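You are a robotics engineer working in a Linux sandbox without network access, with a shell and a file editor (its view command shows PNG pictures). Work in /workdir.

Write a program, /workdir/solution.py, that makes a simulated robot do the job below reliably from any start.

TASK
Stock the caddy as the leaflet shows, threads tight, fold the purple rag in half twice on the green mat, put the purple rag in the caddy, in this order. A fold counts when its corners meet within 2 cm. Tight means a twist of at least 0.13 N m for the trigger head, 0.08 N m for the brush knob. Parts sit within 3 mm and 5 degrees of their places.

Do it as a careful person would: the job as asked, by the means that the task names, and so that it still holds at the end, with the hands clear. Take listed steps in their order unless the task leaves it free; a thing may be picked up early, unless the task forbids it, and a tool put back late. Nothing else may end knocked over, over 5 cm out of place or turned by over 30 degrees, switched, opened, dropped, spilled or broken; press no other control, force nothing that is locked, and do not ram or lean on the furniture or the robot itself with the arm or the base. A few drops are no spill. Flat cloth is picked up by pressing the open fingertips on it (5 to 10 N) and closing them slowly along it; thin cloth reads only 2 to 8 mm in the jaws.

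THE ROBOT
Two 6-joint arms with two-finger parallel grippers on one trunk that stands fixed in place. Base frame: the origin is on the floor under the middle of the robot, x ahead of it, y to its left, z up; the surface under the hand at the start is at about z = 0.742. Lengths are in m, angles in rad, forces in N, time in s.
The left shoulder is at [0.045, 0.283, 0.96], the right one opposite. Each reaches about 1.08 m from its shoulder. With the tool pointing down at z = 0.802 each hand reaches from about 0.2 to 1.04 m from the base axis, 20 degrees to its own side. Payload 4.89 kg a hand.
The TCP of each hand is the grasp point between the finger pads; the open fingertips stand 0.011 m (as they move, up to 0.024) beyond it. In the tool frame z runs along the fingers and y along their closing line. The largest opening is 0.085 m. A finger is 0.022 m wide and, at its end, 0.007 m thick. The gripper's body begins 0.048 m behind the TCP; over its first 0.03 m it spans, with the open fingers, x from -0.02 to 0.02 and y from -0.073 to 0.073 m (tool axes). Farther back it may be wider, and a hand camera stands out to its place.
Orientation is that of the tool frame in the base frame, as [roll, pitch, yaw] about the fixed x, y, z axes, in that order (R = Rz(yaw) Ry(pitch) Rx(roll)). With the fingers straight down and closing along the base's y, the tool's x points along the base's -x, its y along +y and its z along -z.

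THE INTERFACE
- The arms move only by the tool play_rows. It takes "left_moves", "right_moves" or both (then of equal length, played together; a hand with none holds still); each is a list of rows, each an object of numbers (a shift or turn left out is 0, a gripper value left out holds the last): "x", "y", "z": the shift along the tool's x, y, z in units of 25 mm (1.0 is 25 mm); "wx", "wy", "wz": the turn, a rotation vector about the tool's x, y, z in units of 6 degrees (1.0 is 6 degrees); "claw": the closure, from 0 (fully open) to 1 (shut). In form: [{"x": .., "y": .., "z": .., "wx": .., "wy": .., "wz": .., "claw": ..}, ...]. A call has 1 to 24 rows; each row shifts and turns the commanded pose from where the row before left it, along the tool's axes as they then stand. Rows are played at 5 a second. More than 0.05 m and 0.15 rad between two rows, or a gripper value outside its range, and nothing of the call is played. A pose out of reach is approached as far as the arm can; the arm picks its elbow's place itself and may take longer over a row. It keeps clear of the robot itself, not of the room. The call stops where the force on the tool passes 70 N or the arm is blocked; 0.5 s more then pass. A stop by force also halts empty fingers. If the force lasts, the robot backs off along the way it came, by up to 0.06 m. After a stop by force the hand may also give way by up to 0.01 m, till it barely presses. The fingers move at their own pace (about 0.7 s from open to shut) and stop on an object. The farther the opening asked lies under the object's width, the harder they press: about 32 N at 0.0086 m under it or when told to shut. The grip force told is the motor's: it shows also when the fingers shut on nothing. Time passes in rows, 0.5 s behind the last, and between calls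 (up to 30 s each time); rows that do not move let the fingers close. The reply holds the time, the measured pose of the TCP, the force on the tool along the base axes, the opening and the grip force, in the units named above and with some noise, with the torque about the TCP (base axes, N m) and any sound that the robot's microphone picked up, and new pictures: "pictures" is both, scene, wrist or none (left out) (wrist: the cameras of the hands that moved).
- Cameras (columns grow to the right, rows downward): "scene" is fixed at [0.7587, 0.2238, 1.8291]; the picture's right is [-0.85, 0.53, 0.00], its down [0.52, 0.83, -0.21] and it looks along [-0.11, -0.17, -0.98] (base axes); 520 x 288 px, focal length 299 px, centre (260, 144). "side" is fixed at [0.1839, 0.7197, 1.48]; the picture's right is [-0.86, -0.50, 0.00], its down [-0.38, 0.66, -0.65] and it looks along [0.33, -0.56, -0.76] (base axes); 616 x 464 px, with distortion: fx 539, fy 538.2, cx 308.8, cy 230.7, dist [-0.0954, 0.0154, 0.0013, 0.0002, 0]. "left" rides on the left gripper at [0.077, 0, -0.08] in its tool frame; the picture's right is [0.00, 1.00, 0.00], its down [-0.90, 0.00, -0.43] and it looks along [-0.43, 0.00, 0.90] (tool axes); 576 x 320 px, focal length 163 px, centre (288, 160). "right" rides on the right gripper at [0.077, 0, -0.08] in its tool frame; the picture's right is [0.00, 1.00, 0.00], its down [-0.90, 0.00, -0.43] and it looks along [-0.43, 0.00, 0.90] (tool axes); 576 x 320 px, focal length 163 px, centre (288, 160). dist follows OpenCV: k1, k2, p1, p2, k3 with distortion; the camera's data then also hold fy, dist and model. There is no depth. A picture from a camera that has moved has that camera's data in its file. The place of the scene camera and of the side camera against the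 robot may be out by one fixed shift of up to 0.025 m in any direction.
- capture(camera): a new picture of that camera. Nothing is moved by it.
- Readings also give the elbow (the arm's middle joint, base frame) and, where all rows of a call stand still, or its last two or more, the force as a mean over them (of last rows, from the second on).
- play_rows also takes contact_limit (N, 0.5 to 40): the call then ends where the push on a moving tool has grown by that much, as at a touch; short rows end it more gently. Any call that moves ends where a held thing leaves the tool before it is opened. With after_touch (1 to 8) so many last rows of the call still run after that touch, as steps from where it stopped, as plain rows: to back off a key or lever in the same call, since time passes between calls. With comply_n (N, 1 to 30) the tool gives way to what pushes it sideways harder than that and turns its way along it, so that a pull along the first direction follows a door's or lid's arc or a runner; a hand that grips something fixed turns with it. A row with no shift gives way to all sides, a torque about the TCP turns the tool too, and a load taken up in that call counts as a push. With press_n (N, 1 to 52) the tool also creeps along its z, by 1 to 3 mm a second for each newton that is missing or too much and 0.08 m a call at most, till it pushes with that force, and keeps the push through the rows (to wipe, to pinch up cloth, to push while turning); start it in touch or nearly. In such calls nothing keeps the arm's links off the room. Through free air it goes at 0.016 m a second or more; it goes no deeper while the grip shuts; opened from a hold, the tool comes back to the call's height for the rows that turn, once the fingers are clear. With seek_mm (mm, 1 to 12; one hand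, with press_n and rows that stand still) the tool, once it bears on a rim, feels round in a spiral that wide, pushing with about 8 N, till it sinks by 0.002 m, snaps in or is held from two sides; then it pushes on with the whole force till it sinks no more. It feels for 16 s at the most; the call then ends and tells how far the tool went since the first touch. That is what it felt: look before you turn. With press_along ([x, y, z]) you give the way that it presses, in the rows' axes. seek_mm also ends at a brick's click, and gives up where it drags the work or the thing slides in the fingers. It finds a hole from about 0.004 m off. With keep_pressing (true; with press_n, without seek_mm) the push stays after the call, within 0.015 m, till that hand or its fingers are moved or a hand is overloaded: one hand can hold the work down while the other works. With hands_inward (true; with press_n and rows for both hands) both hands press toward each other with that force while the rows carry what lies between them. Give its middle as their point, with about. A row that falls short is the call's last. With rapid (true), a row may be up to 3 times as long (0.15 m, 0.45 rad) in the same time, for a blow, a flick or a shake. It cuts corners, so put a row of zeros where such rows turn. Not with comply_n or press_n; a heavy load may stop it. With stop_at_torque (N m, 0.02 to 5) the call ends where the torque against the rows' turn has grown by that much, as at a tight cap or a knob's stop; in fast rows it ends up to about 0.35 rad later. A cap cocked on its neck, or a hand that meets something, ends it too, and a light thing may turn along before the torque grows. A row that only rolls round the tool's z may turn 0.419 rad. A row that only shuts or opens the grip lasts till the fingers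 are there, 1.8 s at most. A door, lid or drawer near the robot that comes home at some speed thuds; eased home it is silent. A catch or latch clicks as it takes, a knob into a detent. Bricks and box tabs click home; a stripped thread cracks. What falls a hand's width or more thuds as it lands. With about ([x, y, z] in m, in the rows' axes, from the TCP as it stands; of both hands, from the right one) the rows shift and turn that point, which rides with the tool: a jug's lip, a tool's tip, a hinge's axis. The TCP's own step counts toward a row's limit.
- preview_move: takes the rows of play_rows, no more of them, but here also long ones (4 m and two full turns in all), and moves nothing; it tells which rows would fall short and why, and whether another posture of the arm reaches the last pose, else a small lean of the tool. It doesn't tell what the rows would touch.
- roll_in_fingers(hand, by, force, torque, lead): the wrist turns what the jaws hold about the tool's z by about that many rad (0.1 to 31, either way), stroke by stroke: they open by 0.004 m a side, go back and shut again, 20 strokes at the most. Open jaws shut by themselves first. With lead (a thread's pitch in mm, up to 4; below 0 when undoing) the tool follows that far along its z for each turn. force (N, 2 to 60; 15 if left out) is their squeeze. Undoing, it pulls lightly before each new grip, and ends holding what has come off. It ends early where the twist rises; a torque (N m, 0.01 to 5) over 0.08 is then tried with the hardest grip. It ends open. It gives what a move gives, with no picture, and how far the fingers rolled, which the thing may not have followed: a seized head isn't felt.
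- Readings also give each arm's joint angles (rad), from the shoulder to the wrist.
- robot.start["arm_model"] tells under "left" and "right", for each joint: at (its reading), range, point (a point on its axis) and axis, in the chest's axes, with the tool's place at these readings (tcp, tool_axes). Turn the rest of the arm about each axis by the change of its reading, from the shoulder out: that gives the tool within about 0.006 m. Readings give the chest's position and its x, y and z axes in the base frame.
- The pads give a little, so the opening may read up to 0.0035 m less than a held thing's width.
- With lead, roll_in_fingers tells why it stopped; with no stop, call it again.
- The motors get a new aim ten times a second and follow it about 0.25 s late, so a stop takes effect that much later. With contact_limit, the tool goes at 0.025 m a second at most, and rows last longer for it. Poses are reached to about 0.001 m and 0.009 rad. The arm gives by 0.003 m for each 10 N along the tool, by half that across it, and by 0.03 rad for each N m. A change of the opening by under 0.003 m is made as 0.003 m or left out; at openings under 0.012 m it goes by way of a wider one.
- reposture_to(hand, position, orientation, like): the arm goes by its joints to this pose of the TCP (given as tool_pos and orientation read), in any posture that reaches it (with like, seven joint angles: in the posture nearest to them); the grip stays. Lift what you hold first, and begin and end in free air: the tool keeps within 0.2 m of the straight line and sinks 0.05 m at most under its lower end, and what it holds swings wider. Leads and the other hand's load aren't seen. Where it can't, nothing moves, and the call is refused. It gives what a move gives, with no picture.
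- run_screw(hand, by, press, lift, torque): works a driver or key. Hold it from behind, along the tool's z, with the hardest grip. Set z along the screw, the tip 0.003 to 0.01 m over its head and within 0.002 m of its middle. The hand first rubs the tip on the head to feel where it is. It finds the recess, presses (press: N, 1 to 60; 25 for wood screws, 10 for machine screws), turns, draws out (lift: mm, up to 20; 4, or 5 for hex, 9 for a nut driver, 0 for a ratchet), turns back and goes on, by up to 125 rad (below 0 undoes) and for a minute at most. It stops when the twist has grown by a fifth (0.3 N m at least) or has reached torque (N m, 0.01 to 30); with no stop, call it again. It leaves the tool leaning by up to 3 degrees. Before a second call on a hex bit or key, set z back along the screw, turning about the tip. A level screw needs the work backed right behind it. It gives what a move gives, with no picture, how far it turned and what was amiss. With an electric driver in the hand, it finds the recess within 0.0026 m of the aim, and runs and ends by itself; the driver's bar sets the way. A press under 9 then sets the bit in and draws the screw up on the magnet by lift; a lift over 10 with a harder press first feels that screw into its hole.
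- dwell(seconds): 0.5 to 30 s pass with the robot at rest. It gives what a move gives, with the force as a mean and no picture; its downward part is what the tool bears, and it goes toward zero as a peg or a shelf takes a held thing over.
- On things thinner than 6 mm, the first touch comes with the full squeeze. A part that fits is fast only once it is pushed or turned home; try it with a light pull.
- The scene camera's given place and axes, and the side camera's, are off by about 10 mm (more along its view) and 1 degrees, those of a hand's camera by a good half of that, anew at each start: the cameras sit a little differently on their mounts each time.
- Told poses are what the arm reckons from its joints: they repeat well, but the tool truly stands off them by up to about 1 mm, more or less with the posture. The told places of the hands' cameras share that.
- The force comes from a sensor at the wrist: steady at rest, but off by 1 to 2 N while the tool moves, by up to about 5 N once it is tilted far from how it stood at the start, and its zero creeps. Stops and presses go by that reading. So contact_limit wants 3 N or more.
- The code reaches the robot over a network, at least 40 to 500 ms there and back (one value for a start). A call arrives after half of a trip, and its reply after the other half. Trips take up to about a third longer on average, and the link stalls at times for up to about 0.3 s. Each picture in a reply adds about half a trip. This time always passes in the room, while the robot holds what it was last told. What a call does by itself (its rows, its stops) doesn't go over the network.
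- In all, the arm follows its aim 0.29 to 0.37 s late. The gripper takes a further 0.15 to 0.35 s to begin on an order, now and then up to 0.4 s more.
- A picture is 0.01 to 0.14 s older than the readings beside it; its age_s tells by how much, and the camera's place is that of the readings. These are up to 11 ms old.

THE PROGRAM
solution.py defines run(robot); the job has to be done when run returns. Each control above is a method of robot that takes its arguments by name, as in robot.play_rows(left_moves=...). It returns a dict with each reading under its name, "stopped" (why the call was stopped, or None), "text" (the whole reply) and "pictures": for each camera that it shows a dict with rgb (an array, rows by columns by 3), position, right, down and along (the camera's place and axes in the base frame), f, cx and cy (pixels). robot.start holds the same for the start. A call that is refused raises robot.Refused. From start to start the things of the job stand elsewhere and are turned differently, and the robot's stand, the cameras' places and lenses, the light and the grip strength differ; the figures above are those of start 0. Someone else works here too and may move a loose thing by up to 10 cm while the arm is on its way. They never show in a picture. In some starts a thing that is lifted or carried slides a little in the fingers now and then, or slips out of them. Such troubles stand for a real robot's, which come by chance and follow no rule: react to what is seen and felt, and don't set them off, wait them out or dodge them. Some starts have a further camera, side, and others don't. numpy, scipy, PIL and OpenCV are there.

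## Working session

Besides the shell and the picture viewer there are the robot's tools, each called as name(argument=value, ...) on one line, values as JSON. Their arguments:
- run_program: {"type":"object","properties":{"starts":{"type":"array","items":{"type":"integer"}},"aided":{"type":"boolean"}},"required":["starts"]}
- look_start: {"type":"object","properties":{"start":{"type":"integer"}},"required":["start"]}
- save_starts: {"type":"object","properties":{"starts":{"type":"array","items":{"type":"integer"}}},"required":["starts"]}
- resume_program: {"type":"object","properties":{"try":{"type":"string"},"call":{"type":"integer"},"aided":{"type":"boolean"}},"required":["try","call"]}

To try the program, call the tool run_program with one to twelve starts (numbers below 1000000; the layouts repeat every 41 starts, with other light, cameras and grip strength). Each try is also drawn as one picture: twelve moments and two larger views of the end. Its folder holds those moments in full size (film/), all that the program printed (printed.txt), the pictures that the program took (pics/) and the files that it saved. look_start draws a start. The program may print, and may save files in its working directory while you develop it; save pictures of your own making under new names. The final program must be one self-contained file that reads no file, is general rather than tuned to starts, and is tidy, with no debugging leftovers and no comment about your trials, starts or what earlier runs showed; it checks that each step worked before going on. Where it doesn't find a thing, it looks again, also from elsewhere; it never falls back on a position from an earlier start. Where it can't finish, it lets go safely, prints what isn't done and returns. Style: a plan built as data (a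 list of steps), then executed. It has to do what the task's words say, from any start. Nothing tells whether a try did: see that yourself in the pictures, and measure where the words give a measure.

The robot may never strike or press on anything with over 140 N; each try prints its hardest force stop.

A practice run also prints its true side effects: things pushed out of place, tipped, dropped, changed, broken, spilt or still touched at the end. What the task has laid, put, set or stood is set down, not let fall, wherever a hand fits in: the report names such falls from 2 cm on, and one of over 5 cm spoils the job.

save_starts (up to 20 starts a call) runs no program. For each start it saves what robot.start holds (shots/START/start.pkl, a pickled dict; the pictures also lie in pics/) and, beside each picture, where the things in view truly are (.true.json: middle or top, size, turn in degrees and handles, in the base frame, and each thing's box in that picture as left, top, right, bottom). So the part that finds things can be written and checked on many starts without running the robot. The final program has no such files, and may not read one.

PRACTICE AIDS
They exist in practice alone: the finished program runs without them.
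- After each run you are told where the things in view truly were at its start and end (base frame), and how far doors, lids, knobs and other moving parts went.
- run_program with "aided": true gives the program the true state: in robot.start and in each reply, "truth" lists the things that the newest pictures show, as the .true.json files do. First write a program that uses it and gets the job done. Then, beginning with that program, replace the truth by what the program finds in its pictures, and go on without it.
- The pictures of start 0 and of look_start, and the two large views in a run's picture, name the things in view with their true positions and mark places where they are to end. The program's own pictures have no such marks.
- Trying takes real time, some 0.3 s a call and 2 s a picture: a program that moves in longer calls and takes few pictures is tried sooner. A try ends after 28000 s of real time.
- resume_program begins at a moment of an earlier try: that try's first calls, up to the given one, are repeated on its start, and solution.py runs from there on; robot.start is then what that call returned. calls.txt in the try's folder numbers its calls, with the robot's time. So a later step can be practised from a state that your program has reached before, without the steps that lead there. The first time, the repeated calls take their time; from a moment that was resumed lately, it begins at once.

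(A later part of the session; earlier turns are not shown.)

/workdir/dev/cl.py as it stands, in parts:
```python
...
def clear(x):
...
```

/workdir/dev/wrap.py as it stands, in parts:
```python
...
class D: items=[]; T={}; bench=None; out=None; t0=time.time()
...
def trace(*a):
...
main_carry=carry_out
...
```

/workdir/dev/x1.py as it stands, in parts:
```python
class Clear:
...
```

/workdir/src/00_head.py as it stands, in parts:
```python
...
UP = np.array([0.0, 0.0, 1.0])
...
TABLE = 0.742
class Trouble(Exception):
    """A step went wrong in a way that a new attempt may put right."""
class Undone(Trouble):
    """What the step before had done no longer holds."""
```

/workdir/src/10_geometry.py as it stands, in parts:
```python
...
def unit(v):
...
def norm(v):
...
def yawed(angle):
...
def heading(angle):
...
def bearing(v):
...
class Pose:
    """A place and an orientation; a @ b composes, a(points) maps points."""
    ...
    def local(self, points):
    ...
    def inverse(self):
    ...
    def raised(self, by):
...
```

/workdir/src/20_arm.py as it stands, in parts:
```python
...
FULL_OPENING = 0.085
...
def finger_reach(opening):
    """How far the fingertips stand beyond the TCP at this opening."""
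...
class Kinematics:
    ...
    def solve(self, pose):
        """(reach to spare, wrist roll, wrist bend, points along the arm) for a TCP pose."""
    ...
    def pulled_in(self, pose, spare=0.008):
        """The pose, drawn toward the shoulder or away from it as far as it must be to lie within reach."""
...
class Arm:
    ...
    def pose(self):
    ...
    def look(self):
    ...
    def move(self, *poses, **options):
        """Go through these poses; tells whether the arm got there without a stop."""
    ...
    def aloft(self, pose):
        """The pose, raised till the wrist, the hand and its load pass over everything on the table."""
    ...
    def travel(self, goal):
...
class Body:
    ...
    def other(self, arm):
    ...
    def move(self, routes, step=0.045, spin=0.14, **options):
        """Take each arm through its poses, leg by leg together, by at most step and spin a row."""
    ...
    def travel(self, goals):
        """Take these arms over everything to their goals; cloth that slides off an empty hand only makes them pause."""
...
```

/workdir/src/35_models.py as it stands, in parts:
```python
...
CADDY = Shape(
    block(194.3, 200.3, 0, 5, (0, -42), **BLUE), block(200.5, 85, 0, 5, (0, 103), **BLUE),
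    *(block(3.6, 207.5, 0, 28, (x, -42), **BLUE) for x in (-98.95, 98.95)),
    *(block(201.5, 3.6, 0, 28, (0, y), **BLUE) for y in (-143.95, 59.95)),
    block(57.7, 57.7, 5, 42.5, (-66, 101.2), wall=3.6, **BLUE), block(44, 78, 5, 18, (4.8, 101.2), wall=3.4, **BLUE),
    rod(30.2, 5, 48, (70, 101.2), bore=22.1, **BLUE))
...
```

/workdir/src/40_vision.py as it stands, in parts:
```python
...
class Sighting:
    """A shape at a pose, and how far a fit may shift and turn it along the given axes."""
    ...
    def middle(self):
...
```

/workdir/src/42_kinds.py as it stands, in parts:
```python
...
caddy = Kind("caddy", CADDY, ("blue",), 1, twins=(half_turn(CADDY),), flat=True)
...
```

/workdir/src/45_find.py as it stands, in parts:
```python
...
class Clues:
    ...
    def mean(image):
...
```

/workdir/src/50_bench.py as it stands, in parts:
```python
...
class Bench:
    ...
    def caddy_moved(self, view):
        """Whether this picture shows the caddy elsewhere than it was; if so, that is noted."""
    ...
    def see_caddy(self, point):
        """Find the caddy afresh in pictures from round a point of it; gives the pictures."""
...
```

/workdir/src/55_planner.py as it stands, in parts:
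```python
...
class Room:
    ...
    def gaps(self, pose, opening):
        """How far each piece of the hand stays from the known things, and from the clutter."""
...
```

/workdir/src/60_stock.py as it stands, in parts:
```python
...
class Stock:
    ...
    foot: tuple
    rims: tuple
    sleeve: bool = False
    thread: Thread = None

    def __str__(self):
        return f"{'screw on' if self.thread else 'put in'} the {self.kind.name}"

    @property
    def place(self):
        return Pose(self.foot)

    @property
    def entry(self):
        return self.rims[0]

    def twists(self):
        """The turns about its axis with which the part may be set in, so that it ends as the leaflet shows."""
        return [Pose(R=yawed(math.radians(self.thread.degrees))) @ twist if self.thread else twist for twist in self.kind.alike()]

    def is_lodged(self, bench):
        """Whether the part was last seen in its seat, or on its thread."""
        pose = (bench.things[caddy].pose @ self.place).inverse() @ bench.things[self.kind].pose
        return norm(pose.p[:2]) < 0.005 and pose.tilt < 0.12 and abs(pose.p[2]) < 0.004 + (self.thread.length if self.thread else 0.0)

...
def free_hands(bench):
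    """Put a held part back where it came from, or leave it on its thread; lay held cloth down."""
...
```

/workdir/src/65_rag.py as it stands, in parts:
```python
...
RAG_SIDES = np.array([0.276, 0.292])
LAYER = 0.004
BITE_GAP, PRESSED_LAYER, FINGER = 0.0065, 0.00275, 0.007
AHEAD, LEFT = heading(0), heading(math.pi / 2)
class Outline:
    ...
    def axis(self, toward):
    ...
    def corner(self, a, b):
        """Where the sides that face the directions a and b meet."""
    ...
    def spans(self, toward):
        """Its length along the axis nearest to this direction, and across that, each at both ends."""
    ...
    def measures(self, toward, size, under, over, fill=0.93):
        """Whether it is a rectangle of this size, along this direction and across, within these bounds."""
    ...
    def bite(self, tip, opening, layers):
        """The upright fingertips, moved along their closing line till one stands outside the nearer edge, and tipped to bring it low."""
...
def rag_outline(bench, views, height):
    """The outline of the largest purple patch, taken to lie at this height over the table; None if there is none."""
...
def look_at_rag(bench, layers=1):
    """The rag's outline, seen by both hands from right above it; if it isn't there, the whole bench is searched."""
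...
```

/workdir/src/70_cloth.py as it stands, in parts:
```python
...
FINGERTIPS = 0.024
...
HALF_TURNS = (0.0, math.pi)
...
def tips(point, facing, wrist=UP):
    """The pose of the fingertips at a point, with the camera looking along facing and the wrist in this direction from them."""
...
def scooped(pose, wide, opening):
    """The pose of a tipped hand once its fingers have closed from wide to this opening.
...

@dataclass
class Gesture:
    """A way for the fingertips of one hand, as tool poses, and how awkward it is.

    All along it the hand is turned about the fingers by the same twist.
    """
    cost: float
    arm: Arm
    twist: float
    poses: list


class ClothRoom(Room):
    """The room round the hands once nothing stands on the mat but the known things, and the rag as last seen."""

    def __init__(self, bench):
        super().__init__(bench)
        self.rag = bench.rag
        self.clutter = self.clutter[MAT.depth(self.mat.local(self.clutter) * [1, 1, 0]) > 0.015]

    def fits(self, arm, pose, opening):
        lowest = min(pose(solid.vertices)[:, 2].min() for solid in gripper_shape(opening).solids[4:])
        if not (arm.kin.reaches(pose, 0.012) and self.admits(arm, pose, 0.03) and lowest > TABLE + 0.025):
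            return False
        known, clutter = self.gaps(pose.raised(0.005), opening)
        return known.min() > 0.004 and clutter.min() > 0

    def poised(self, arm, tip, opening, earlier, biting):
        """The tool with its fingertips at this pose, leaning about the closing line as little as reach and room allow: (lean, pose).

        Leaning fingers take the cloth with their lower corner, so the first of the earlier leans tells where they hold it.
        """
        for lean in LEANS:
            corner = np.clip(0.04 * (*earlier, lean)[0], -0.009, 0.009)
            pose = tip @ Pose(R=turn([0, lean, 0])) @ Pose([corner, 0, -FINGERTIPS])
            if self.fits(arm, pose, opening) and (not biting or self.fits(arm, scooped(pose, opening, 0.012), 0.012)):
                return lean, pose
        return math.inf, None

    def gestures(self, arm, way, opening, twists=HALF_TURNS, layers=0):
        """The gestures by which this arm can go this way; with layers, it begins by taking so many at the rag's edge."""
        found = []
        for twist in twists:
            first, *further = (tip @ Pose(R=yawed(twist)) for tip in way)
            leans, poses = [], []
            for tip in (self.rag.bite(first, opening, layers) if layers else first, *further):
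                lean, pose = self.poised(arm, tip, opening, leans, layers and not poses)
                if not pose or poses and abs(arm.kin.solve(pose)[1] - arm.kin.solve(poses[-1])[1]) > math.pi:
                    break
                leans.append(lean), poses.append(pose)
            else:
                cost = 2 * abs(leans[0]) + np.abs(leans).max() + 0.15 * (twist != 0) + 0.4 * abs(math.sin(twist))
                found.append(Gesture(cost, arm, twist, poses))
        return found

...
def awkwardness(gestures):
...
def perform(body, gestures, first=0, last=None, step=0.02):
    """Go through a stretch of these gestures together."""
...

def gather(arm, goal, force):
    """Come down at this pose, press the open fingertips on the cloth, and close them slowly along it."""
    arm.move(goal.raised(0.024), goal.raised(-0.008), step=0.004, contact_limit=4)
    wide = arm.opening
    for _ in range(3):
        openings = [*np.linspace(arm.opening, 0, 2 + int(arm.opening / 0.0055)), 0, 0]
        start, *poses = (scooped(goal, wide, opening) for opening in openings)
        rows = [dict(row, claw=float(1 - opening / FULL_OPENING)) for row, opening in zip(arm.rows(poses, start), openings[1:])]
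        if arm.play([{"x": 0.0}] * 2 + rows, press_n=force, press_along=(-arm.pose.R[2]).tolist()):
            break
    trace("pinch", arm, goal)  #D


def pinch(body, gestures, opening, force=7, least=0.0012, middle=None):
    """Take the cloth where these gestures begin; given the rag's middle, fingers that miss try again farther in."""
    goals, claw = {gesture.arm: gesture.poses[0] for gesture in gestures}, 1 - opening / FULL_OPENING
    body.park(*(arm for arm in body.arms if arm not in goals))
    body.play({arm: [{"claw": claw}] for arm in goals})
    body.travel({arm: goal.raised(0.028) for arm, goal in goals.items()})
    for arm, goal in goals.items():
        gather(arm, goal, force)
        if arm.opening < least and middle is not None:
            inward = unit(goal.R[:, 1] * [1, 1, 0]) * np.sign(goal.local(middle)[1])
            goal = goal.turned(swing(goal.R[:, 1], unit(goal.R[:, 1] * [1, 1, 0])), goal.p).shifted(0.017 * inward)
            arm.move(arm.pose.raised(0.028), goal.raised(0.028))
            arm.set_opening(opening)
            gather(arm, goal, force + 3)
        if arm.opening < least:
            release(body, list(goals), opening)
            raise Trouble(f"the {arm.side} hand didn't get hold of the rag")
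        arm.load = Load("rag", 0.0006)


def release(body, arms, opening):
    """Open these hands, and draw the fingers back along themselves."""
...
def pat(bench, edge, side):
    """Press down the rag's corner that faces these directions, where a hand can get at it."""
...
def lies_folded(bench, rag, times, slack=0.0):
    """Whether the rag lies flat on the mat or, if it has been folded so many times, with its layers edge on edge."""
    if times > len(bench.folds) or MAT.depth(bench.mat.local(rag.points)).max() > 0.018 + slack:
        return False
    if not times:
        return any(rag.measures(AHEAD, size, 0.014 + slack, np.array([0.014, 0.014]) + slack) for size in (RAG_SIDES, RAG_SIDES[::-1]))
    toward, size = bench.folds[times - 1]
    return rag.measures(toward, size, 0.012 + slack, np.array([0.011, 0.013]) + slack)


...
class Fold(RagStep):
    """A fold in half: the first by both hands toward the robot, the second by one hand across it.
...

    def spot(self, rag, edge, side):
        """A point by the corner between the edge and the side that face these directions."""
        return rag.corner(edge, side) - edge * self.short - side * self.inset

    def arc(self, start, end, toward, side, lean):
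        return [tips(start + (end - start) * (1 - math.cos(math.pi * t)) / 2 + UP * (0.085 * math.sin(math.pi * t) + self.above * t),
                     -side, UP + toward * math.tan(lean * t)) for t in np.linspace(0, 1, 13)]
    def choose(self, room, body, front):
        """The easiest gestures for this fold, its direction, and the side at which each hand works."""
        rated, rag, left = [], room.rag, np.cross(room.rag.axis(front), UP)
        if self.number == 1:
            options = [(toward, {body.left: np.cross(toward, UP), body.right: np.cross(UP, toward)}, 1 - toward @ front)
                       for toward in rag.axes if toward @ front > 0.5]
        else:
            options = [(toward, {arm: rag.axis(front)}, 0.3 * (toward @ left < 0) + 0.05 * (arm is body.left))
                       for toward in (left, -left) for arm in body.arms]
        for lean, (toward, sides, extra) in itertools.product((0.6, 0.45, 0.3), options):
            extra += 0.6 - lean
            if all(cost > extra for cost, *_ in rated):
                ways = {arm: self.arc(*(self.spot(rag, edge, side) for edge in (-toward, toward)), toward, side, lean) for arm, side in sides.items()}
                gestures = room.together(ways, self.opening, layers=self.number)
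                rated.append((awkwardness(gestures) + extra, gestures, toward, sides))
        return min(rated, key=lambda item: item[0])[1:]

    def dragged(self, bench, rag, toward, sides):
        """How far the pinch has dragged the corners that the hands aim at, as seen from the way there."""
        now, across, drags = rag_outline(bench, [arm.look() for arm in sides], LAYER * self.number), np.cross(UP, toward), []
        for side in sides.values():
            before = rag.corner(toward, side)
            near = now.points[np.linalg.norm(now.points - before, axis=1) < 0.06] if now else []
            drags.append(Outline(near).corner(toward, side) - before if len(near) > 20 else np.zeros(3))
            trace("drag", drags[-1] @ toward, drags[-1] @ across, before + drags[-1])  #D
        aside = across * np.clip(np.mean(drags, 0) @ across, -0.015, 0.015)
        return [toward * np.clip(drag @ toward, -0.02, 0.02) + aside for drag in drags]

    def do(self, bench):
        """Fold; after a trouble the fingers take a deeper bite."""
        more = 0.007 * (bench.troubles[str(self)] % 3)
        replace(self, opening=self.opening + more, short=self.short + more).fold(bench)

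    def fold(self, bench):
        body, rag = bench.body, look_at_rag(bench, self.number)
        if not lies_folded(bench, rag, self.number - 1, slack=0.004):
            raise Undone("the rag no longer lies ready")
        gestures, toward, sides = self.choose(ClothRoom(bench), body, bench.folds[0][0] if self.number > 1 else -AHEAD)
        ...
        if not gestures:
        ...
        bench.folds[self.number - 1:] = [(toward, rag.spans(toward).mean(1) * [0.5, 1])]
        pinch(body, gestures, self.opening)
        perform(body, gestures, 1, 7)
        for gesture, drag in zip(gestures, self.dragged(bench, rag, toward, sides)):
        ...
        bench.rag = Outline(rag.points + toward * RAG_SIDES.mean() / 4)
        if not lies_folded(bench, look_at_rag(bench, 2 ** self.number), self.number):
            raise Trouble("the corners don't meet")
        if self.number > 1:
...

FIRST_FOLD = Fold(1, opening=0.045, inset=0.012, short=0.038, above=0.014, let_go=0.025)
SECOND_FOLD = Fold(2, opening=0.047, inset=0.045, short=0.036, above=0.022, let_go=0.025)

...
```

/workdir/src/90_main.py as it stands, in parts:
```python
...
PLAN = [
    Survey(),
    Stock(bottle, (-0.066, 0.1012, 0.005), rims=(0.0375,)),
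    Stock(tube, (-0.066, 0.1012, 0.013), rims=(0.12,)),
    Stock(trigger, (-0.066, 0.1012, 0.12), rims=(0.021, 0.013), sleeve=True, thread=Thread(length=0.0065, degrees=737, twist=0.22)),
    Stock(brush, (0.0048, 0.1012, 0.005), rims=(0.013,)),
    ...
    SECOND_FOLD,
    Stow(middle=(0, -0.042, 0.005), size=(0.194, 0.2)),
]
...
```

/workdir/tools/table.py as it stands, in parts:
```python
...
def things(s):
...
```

```bash
cd /workdir; cp -r src bak/src_030; diff bak/src_029/65_rag.py src/65_rag.py | grep "BITE"; cat dev/x1.py; python - <<'E'
import re
p='src/70_cloth.py'; s=open(p).read()
def rep(a,b,n=1):
    global s
    assert s.count(a)>=1,a
    s=s.replace(a,b) if n==0 else s.replace(a,b,n)
rep('''    def poised(self, arm, tip, opening, earlier, biting):''','''    def poised(self, arm, tip, opening, earlier, scoops):''')
rep('''(not biting or self.fits''','''(not scoops or self.fits''')
rep('''leans, layers and not poses)''','''leans, layers > 1 and not poses)''')
rep('''def gather(arm, goal, force):''','''def gather(arm, goal, force, scoops=False):''')
rep('''        start, *poses = (scooped(goal, wide, opening) for opening in openings)''','''        start, *poses = (scooped(goal, wide, opening) if scoops else goal for opening in openings)''')
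rep('''least=0.0012, middle=None):''','''least=0.0012, middle=None, scoops=False):''')
rep('''        gather(arm, goal, force)
''','''        gather(arm, goal, force, scoops)
''')
rep('''    return rag.measures(toward, size, 0.012 + slack, np.array([0.011, 0.013]) + slack)''','''    return rag.measures(toward, size, 0.01 + slack, np.array([0.0065, 0.011]) + slack)''')
rep('''    def spot(self, rag, edge, side):
        """A point by the corner between the edge and the side that face these directions."""
        return rag.corner(edge, side) - edge * self.short - side * self.inset

    def arc(self, start, end, toward, side, lean):
''','''    @property
    def scoops(self):
        return self.number > 1

    def arc(self, rag, toward, side, lean):
        """The way of the fingertips along this side of the rag, from one edge over to the other."""
        taken = self.opening - 0.011 if self.scoops else self.opening / 2 - 0.0045
        start, end = (rag.corner(edge, side) - edge * inside - side * self.inset for edge, inside in ((-toward, taken), (toward, self.short)))
''')
rep('''self.arc(*(self.spot(rag, edge, side) for edge in (-toward, toward)), toward, side, lean)''','''self.arc(rag, toward, side, lean)''')
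rep('''np.clip(drag @ toward, -0.02, 0.02)''','''np.clip(drag @ toward, -0.03, 0.01)''')
rep('''- before if len(near) > 20 else np.zeros(3))''','''- before if len(near) > 20 else -0.008 * toward)''')
rep('''        """Fold; after a trouble the fingers take a deeper bite."""
        more = 0.007 * (bench.troubles[str(self)] % 3)
        replace(self, opening=self.opening + more, short=self.short + more).fold(bench)

    def fold(self, bench):
        body, rag = bench.body, look_at_rag(bench, self.number)
        if not lies_folded(bench, rag, self.number - 1, slack=0.004):''','''        """Fold; after a trouble the fingers take another bite."""
        more = 0.006 * (bench.troubles[str(self)] % 2)
        replace(self, opening=self.opening + more, short=self.short + more).fold(bench)

    def fold(self, bench):
        body, rag = bench.body, look_at_rag(bench, self.number)
        if not lies_folded(bench, rag, self.number - 1, slack=0.006):''')
rep('''        pinch(body, gestures, self.opening)
        perform(body, gestures, 1, 7)''','''        pinch(body, gestures, self.opening, scoops=self.scoops)
        perform(body, gestures, 1, 7)''')
rep('''        if not lies_folded(bench, look_at_rag(bench, 2 ** self.number), self.number):
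            raise Trouble("the corners don't meet")''','''        if not lies_folded(bench, look_at_rag(bench, 2 ** self.number), self.number, slack=0.0007 * bench.troubles[str(self)]):
            raise Undone("the corners don't meet")''')
rep('''Fold(1, opening=0.045, inset=0.012, short=0.038,''','''Fold(1, opening=0.04, inset=0.012, short=0.033,''')
rep('''Fold(2, opening=0.047, inset=0.045, short=0.036,''','''Fold(2, opening=0.047, inset=0.045, short=0.043,''')
a=s.index('@dataclass\nclass Stow')
s=s[:a]+'''@dataclass
class Stow(RagStep):
    """Carry the folded rag by its four corners, and lay it in the tray, which has this middle and size in the caddy.

    The open fingers stand on the mat on both sides of the corners, this far from their tips, so that they get every layer.
    """
    middle: tuple
    size: tuple
    depth: float

    def __str__(self):
        return "put the rag in the caddy"

    def ways(self, bench, rag, quarter):
        """The ways to take the rag up and to lay it down, turned so that its corners face this quarter of the tray."""
        front, edge = (rag.axis(toward) for toward, _ in bench.folds)
        outward, box = unit(front + edge), bench.things[caddy].pose
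        start = rag.corner(edge, front) - self.depth * outward
        taking = [tips(start - back * outward + height * UP, outward) for back, height in ((0, 0), (0.035, 0.12), (0.08, 0.23))]
        turned = heading(box.yaw + (quarter + 0.5) * math.pi / 2)
        end = box(self.middle) + yawed(bearing(turned) - bearing(outward)) @ (start - rag.middle) - 0.006 * turned
        laying_in = [tips(end - back * turned + height * UP, turned) for back, height in ((0.14, 0.24), (0.14, 0.17), (0.1, 0.115), (0, 0.014))]
        return taking, laying_in

    def choose(self, bench, rag):
        room, rated = ClothRoom(bench), []
        for arm, quarter, twist in itertools.product(bench.body.arms, range(4), HALF_TURNS):
            taking, laying_in = self.ways(bench, rag, quarter)
            gestures = room.gestures(arm, taking, FULL_OPENING, [twist]) + room.gestures(arm, laying_in, 0.055, [twist])
            if len(gestures) == 2:
                rolls = [arm.kin.solve(gesture.poses[0])[1] for gesture in gestures]
                gap = min(next(room.gaps(pose, 0.055)).min() for pose in gestures[1].poses[:-1])
                rated.append((awkwardness(gestures) + 0.05 * abs(rolls[1] - rolls[0]) - 20 * gap, gestures))
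        if not rated:
            raise Undone("no hand can carry the rag from there to the caddy")
        return min(rated, key=lambda item: item[0])[1]

    def holds_rag(self, bench):
        """Look into the caddy, and tell whether the rag lies folded in its tray."""
        views = bench.see_caddy(bench.things[caddy].pose(self.middle))
        rag = rag_outline(bench, views, self.middle[2] + 3 * LAYER)
        bench.rag = rag or bench.rag
        trace("rag", rag)  #D
        inside = rag and (abs(bench.things[caddy].pose.local(rag.points) - self.middle)[:, :2] < np.array(self.size) / 2 + 0.006).all()
        return bool(inside) and rag.measures(AHEAD, [RAG_SIDES.mean() / 2] * 2, 0.04, (0.028, 0.028), 0.85)

    def do(self, bench):
        if self.holds_rag(bench):
            return
        body, rag = bench.body, look_at_rag(bench, 4)
        if not lies_folded(bench, rag, 2, slack=0.007):
            raise Undone("the rag no longer lies folded")
        taking, laying_in = self.choose(bench, rag)
        trace("stow", [taking, laying_in])  #D
        arm, known = taking.arm, bench.things[caddy].pose
        pinch(body, [taking], FULL_OPENING, least=0.004)
        perform(body, [taking], 1)
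        arm.load.hang = 0.19
        arm.travel(arm.kin.pulled_in(arm.aloft(laying_in.poses[0])))
        if bench.caddy_moved(arm.look()):
            moved = bench.things[caddy].pose @ known.inverse()
            laying_in.poses = [arm.kin.pulled_in(moved @ pose) for pose in laying_in.poses]
            arm.travel(arm.kin.pulled_in(arm.aloft(laying_in.poses[0])))
        perform(body, [laying_in])
        release(body, [arm], 0.055)
        if not self.holds_rag(bench):
            raise Trouble("the rag doesn't lie folded in the caddy")
        spin = yawed(laying_in.poses[-1].yaw - taking.poses[-1].yaw)
        pat(bench, *(bench.rag.axis(spin @ toward) for toward, _ in bench.folds))
'''
open(p,'w').write(s)
p='src/65_rag.py'; s=open(p).read(); rep('0.0065, 0.00275, 0.007','0.0065, 0.0033, 0.007'); open(p,'w').write(s)
p='src/90_main.py'; s=open(p).read(); rep('size=(0.194, 0.2))','size=(0.194, 0.2), depth=0.03)'); open(p,'w').write(s)
E
cat tools/t29.py; cat build.sh
```

```text
< BITE_GAP, BITE_DIP = 0.0065, 0.0035
> BITE_GAP, PRESSED_LAYER, FINGER = 0.0065, 0.00275, 0.007
<         return Pose(tip.p + outward * (edge + BITE_GAP - opening / 2), swing(UP, UP * opening + outward * BITE_DIP * layers) @ tip.R)
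>         return Pose(tip.p + outward * (edge + BITE_GAP - opening / 2), tipped @ tip.R)


class Clear:
    def __str__(self): return "clear"
    def recover(self,bench):
        for arm in bench.body.arms: arm.load=None
    def do(self,bench):
        for step in STOCK:
            kind=step.kind
            if kind in bench.things and bench.mat.local(bench.things[kind].middle)[1]<0.14:
                c=choose_carry(bench,step); a=c.arm; goal=c.start@c.grip.pose; bench.body.park(bench.body.other(a))
                a.set_opening(c.grip.opening); up=goal.shifted(-0.06*goal.axis)
                bench.body.move({a:a.route(up)+[goal]}); a.set_opening(0); del bench.things[kind]
                a.move(a.pose.raised(0.16)); a.move(a.kin.pulled_in(Pose([min(bench.mat.p[0]-0.27,0.4),(0.5 if a.side=='left' else -0.5),1.08],a.pose.R))); a.set_opening(0.085)
        for step in STOCK: bench.seated[step.kind]=step.place
        bench.note(caddy,bench.things[caddy])
STOCK=PLAN[1:9]; CLOTH=PLAN[9:]
exec(open('tools/rv.py').read().split("if __name__")[0])
import json
b,V=rlog('025_start143',list(range(11))); views=[V[i] for i in range(10)]; c=np.array(V[9].truth['purple rag']['centre'])
bench0=Bench(b); bench0.mat=V[10].mat; bench0.things=V[10].things; O=rag_outline(bench0,sorted(views,key=lambda w:norm((w.pose.p-c)[:2]))[:2],LAYER); H=O.hems(); CL=bench0.mat.local(b.clutter)
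def G(gs): return ' '.join('%s%d/%d~%d'%(g.arm.side[0],math.degrees(g.twist),round(180-math.degrees(g.poses[0].tilt)),round(g.cost*10)) for g in gs) if gs else 'NONE'
def setup(n):
    T={}
    for f in glob.glob(f'shots/{n}/pics/*.true.json'):
        d=json.load(open(f)); d=d['things'] if isinstance(d,dict) else d
        for t in d: T[t['name']+('_top' if 'top' in t else '')]=t
    t0=time.time(); bench=Bench(b); M=np.array(T['green mat_top']['top']); bench.mat=Pose(M).at_height(TABLE); bench.clutter=bench.mat(CL)
    t=T['caddy']; R=yawed(math.radians(t['yaw'])); bench.things[rack]=Sighting(RACK,bench.mat.shifted([0,0.41,0]))
    for step in PLAN[1:9]: bench.seated[step.kind]=step.place
    bench.note(caddy,Sighting(CADDY,Pose(np.array(t['centre'])-R@CADDY.middle,R).at_height(TABLE)))
    d=(np.array(T['purple rag']['centre'])-c)*[1,1,0]; rag=Outline(O.points+d); rag.hems=lambda:[(l,[(p+d,a) for p,a in e]) for l,e in H]
    bench.rag=rag; return bench,rag,M,t
def one(n):
    t0=time.time(); bench,rag,M,t=setup(n); room=ClothRoom(bench); P=work_place(bench); m=P.p; g=Spread().choose(bench,room,sorted(rag.hems(),key=lambda h:-h[0])[:5],P)
    out='%2d mat %.2f %5.2f cad %.2f %4d place %5.2f %5.2f %2d | sp %s'%(n,*M[:2],t['centre'][1]-M[1],t['yaw'],*(m-M)[:2],math.degrees(P.yaw),G(g))
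    flat=Outline.planned(P,.296,.276); room.rag=flat; g,tw,_=FIRST_FOLD.choose(room,b,-AHEAD); out+=' | f1 '+G(g)
    half=Outline.planned(P@Pose([-.07,0,0]),.15,.276); room.rag=half; g,tw2,_=SECOND_FOLD.choose(room,b,tw); out+=' | f2 %s %d'%(G(g),round(tw2[1]))
    bench.folds=[(tw,0),(tw2,0)]; q=Outline.planned((P@Pose([-.07,0,0])).shifted(tw2*.067),.15,.142)
    bench.rag=q
    try: out+=' | st '+G(PLAN[-1].choose(bench,q))
    except Trouble: out+=' | st NONE'
    return out+' %.0fs'%(time.time()-t0)
from multiprocessing import Pool
for l in Pool(2).imap(one,[int(a) for a in sys.argv[1:]] or range(41),1): print(l,flush=True)
#!/bin/bash
# build.sh final | build.sh [extra dev files]
cd /workdir
if [ "$1" = final ]; then cat src/*.py | grep -v '#D$' > solution.py; else cat src/*.py "$@" dev/wrap.py > solution.py; fi
python -m py_compile solution.py && wc -l solution.py
```

```bash
cd /workdir; export OMP_NUM_THREADS=1 OPENBLAS_NUM_THREADS=1; python - <<'E'
p='src/70_cloth.py'; s=open(p).read()
a='''    arm.move(goal.raised(0.024), goal.raised(-0.008), step=0.004, contact_limit=4)
    wide = arm.opening
'''
assert a in s
s=s.replace(a,'''    wide = arm.opening
    arm.move(goal.raised(0.024), goal.raised(finger_reach(wide) - FINGERTIPS - 0.007), step=0.004, contact_limit=4)
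''')
open(p,'w').write(s)
E
cat > dev/x4.py <<'E'


def corner_state():
    C=np.array(D.T['purple rag']['own_corners']); d=C[:,None]-C[None]
    return np.linalg.norm(d[...,:2],axis=2).max()*1000,np.linalg.norm(d,axis=2).max()*1000,np.sort((C[:,2]-TABLE)*1000).round().astype(int).tolist(),C
def trial(bench,rag,depth):
    body=bench.body; room=ClothRoom(bench); step=replace(PLAN[-1],depth=depth); real=bench.things[caddy]; rated=[]
    front,edge=(rag.axis(t) for t,_ in bench.folds); R=yawed(bearing(front+edge)-math.pi/4)
    bench.things[caddy]=Sighting(CADDY,Pose(D.home-R@np.array(step.middle),R)); a,b=step.ways(bench,rag,0); bench.things[caddy]=real
    for arm,tw in itertools.product(body.arms,HALF_TURNS):
        g=room.gestures(arm,a,FULL_OPENING,[tw])+room.gestures(arm,b,0.055,[tw])
        if len(g)==2: rated.append((awkwardness(g),g))
    if not rated: trace('TRIAL','V%d'%(depth*1000),'NOWAY'); return
    taking,laying_in=min(rated,key=lambda r:r[0])[1]; arm=taking.arm; h0,s0,z0,C0=corner_state()
    try:
        pinch(body,[taking],FULL_OPENING,least=0.004); w=arm.opening*1000; perform(body,[taking],1); w2=arm.opening*1000
        arm.look(); hang=corner_state(); perform(body,[laying_in]); release(body,[arm],0.055)
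    except Trouble as t:
        trace('TRIAL','V%d'%(depth*1000),'LOST',t); arm.load=None; release(body,[arm],0.05); return
    rag=look_at_rag(bench,4); h1,s1,z1,C1=corner_state(); g=unit(front+edge); off=(rag.middle-D.home)*1000
    trace('TRIAL','V%d'%(depth*1000),arm.side[0],'w %.1f %.1f | before %.0f hang %.0f after %.0f/%.0f'%(w,w2,h0,hang[1],h1,s1),z1,'off %.0f %.0f'%(off@g,off@np.cross(UP,g)),'span',(rag.spans(edge)*1000).round().ravel())
def dev_plan(bench):
    globals()['CAP']=1800
    if main_carry(bench,[PLAN[0],Clear()]): return []
    D.n=int(bench.mat.p[0]*1e5)%3
    while time.time()-D.t0<1400:
        try:
            bench.troubles.clear()
            if main_carry(bench,CLOTH[:3]): break
            D.home=bench.rag.middle
            for _ in range(2):
                rag=look_at_rag(bench,4); D.n+=1
                if corner_state()[0]>24 or not lies_folded(bench,rag,2,0.007) or time.time()-D.t0>1550: break
                trial(bench,rag,(0.026,0.03,0.035)[D.n%3])
            if corner_state()[0]<35:
                trace('=====',PLAN[-1]); ok=globals()['lies_folded']; globals()['lies_folded']=lambda *a,**k:True
                try: PLAN[-1].do(bench)
                finally: globals()['lies_folded']=ok
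                trace('STOWED %.0f/%.0f'%corner_state()[:2],corner_state()[2],(bench.things[caddy].pose.local(bench.rag.middle)[:2]*1000).round())
        except Trouble as t:
            trace('TROUBLE',t); free_hands(bench)
    return []
E
./build.sh dev/x1.py dev/x4.py; cat tools/load.py | head -20; timeout 550 python tools/t29.py 0 3 5 9 12 13 14 16 18 19 20 25 27 30 33 2>&1 | cut -c1-170
```

```text
2528 solution.py
import sys,glob,pickle,os,time
os.chdir('/workdir')
for f in sorted(glob.glob('src/*.py')): exec(compile(open(f).read(),f,'exec'))
np.set_printoptions(precision=4,suppress=True,linewidth=200)
sys.path.insert(0,'tools')
class Rb: pass
def replay(run,tags=None):
    d=pickle.load(open(f'{run}/log.pkl','rb')); r=Rb(); r.start=d['start']; b=Body(r); pics=r.start['pictures']
    b.first=[View(pics[a.side],a) for a in b.arms]+[View(pics['scene'])] if 'scene' in pics else []; out=[]
    for i,e in enumerate(d['items']):
        if tags and e['tag'] not in tags and i not in tags: continue
        b.readings.update(e['readings']); pic=e['pic']
        if 'jpg' in pic: pic['rgb']=cv2.imdecode(pic['jpg'],1)
        v=View(pic,getattr(b,e['side'])); v.tag=e['tag']; v.rgb=pic['rgb']; v.truth=e.get('truth'); v.n=i; v.item=e; v.tool=v.arm.pose; out.append(v)
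    return b,out,d['items'][-1].get('truth')
PAL=dict(mat=(40,90,50),grey=(160,160,160),beige=(220,210,170),blue=(40,90,220),purple=(170,60,220),wood=(130,90,30),amber=(255,190,90),orange=(255,100,0),red=(220,0,40),green=(0,255,80),dark=(20,20,20),white=(255,255,255),unseen=(60,0,0))
def labelimg(v): return np.array([PAL[c] for c in COLOURS],np.uint8)[v.labels]
def overlay(v,sightings,centre=None,half=60,sc=4,labels=False,base=None):
    im=base if base is not None else labelimg(v) if labels else v.rgb
    c=v.project(centre) if centre is not None else v.centre
 0 mat 0.60  0.04 cad 0.19  -97 place  0.02 -0.22  0 | sp l0/3~0 r0/3~0 | f1 l0/4~0 r0/4~1 | f2 r0/7~0 1 | st r0/0~0 r0/0~0 4s
 3 mat 0.60 -0.01 cad 0.22   -4 place  0.02 -0.24  0 | sp l0/3~0 r0/3~0 | f1 l0/4~0 r0/4~1 | f2 r0/7~0 1 | st r0/0~0 r0/0~0 7s
 5 mat 0.75 -0.11 cad 0.15  -90 place -0.00 -0.24 28 | sp NONE | f1 l0/16~8 r0/4~0 | f2 r0/7~0 1 | st r0/0~3 r0/0~0 8s
 9 mat 0.75 -0.01 cad 0.24  -90 place -0.04 -0.12  0 | sp l-90/6~8 r0/3~0 | f1 l0/4~0 r0/4~0 | f2 r0/7~0 1 | st l0/0~0 l0/0~0 8s
12 mat 0.55 -0.01 cad 0.24  -75 place  0.02 -0.14  0 | sp l0/3~0 r0/3~0 | f1 l0/4~0 r0/4~3 | f2 r0/7~0 1 | st r0/0~0 r0/0~0 6s
13 mat 0.55  0.04 cad 0.21 -174 place  0.02 -0.20  0 | sp l0/3~0 r0/3~0 | f1 l0/4~0 r0/4~0 | f2 r0/7~0 1 | st r0/0~0 r0/0~0 7s
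14 mat 0.55 -0.01 cad 0.22 -102 place  0.02 -0.14  0 | sp l0/3~0 r0/3~0 | f1 l0/4~0 r0/4~3 | f2 r0/7~0 1 | st r0/0~0 r0/0~0 6s
16 mat 0.75 -0.06 cad 0.24  -90 place -0.04 -0.08  0 | sp NONE | f1 l180/4~2 r0/4~0 | f2 r0/7~0 1 | st l0/0~0 l0/0~0 8s
18 mat 0.55  0.04 cad 0.22  114 place  0.02 -0.20  0 | sp l0/3~0 r0/3~0 | f1 l0/4~0 r0/4~0 | f2 r0/7~0 1 | st r0/0~0 r0/0~0 8s
19 mat 0.75 -0.01 cad 0.22  176 place -0.04 -0.12  0 | sp NONE | f1 l180/4~2 r0/4~0 | f2 r0/7~1 1 | st l0/0~0 l0/0~0 4s
20 mat 0.65  0.04 cad 0.18  -87 place -0.01 -0.22  0 | sp l0/3~0 r0/3~0 | f1 l0/4~0 r0/4~0 | f2 r0/7~0 1 | st r0/0~0 r0/0~1 4s
25 mat 0.70 -0.01 cad 0.22 -167 place -0.04 -0.20  0 | sp NONE | f1 l0/4~0 r0/4~0 | f2 r0/7~0 1 | st l180/0~2 l180/0~2 3s
27 mat 0.65 -0.01 cad 0.20  175 place -0.01 -0.18  0 | sp l0/3~0 r0/3~0 | f1 l0/4~0 r0/4~0 | f2 r0/7~0 1 | st r0/0~0 r0/0~0 4s
30 mat 0.60  0.09 cad 0.22 -174 place  0.02 -0.22  0 | sp l0/3~0 r0/3~0 | f1 l0/4~0 r0/4~0 | f2 r0/7~0 1 | st l180/0~2 l180/0~2 4s
33 mat 0.70 -0.11 cad 0.21 -108 place -0.04 -0.10  0 | sp NONE | f1 l180/4~2 r0/4~0 | f2 r0/7~0 1 | st r0/0~0 r0/0~0 4s
```

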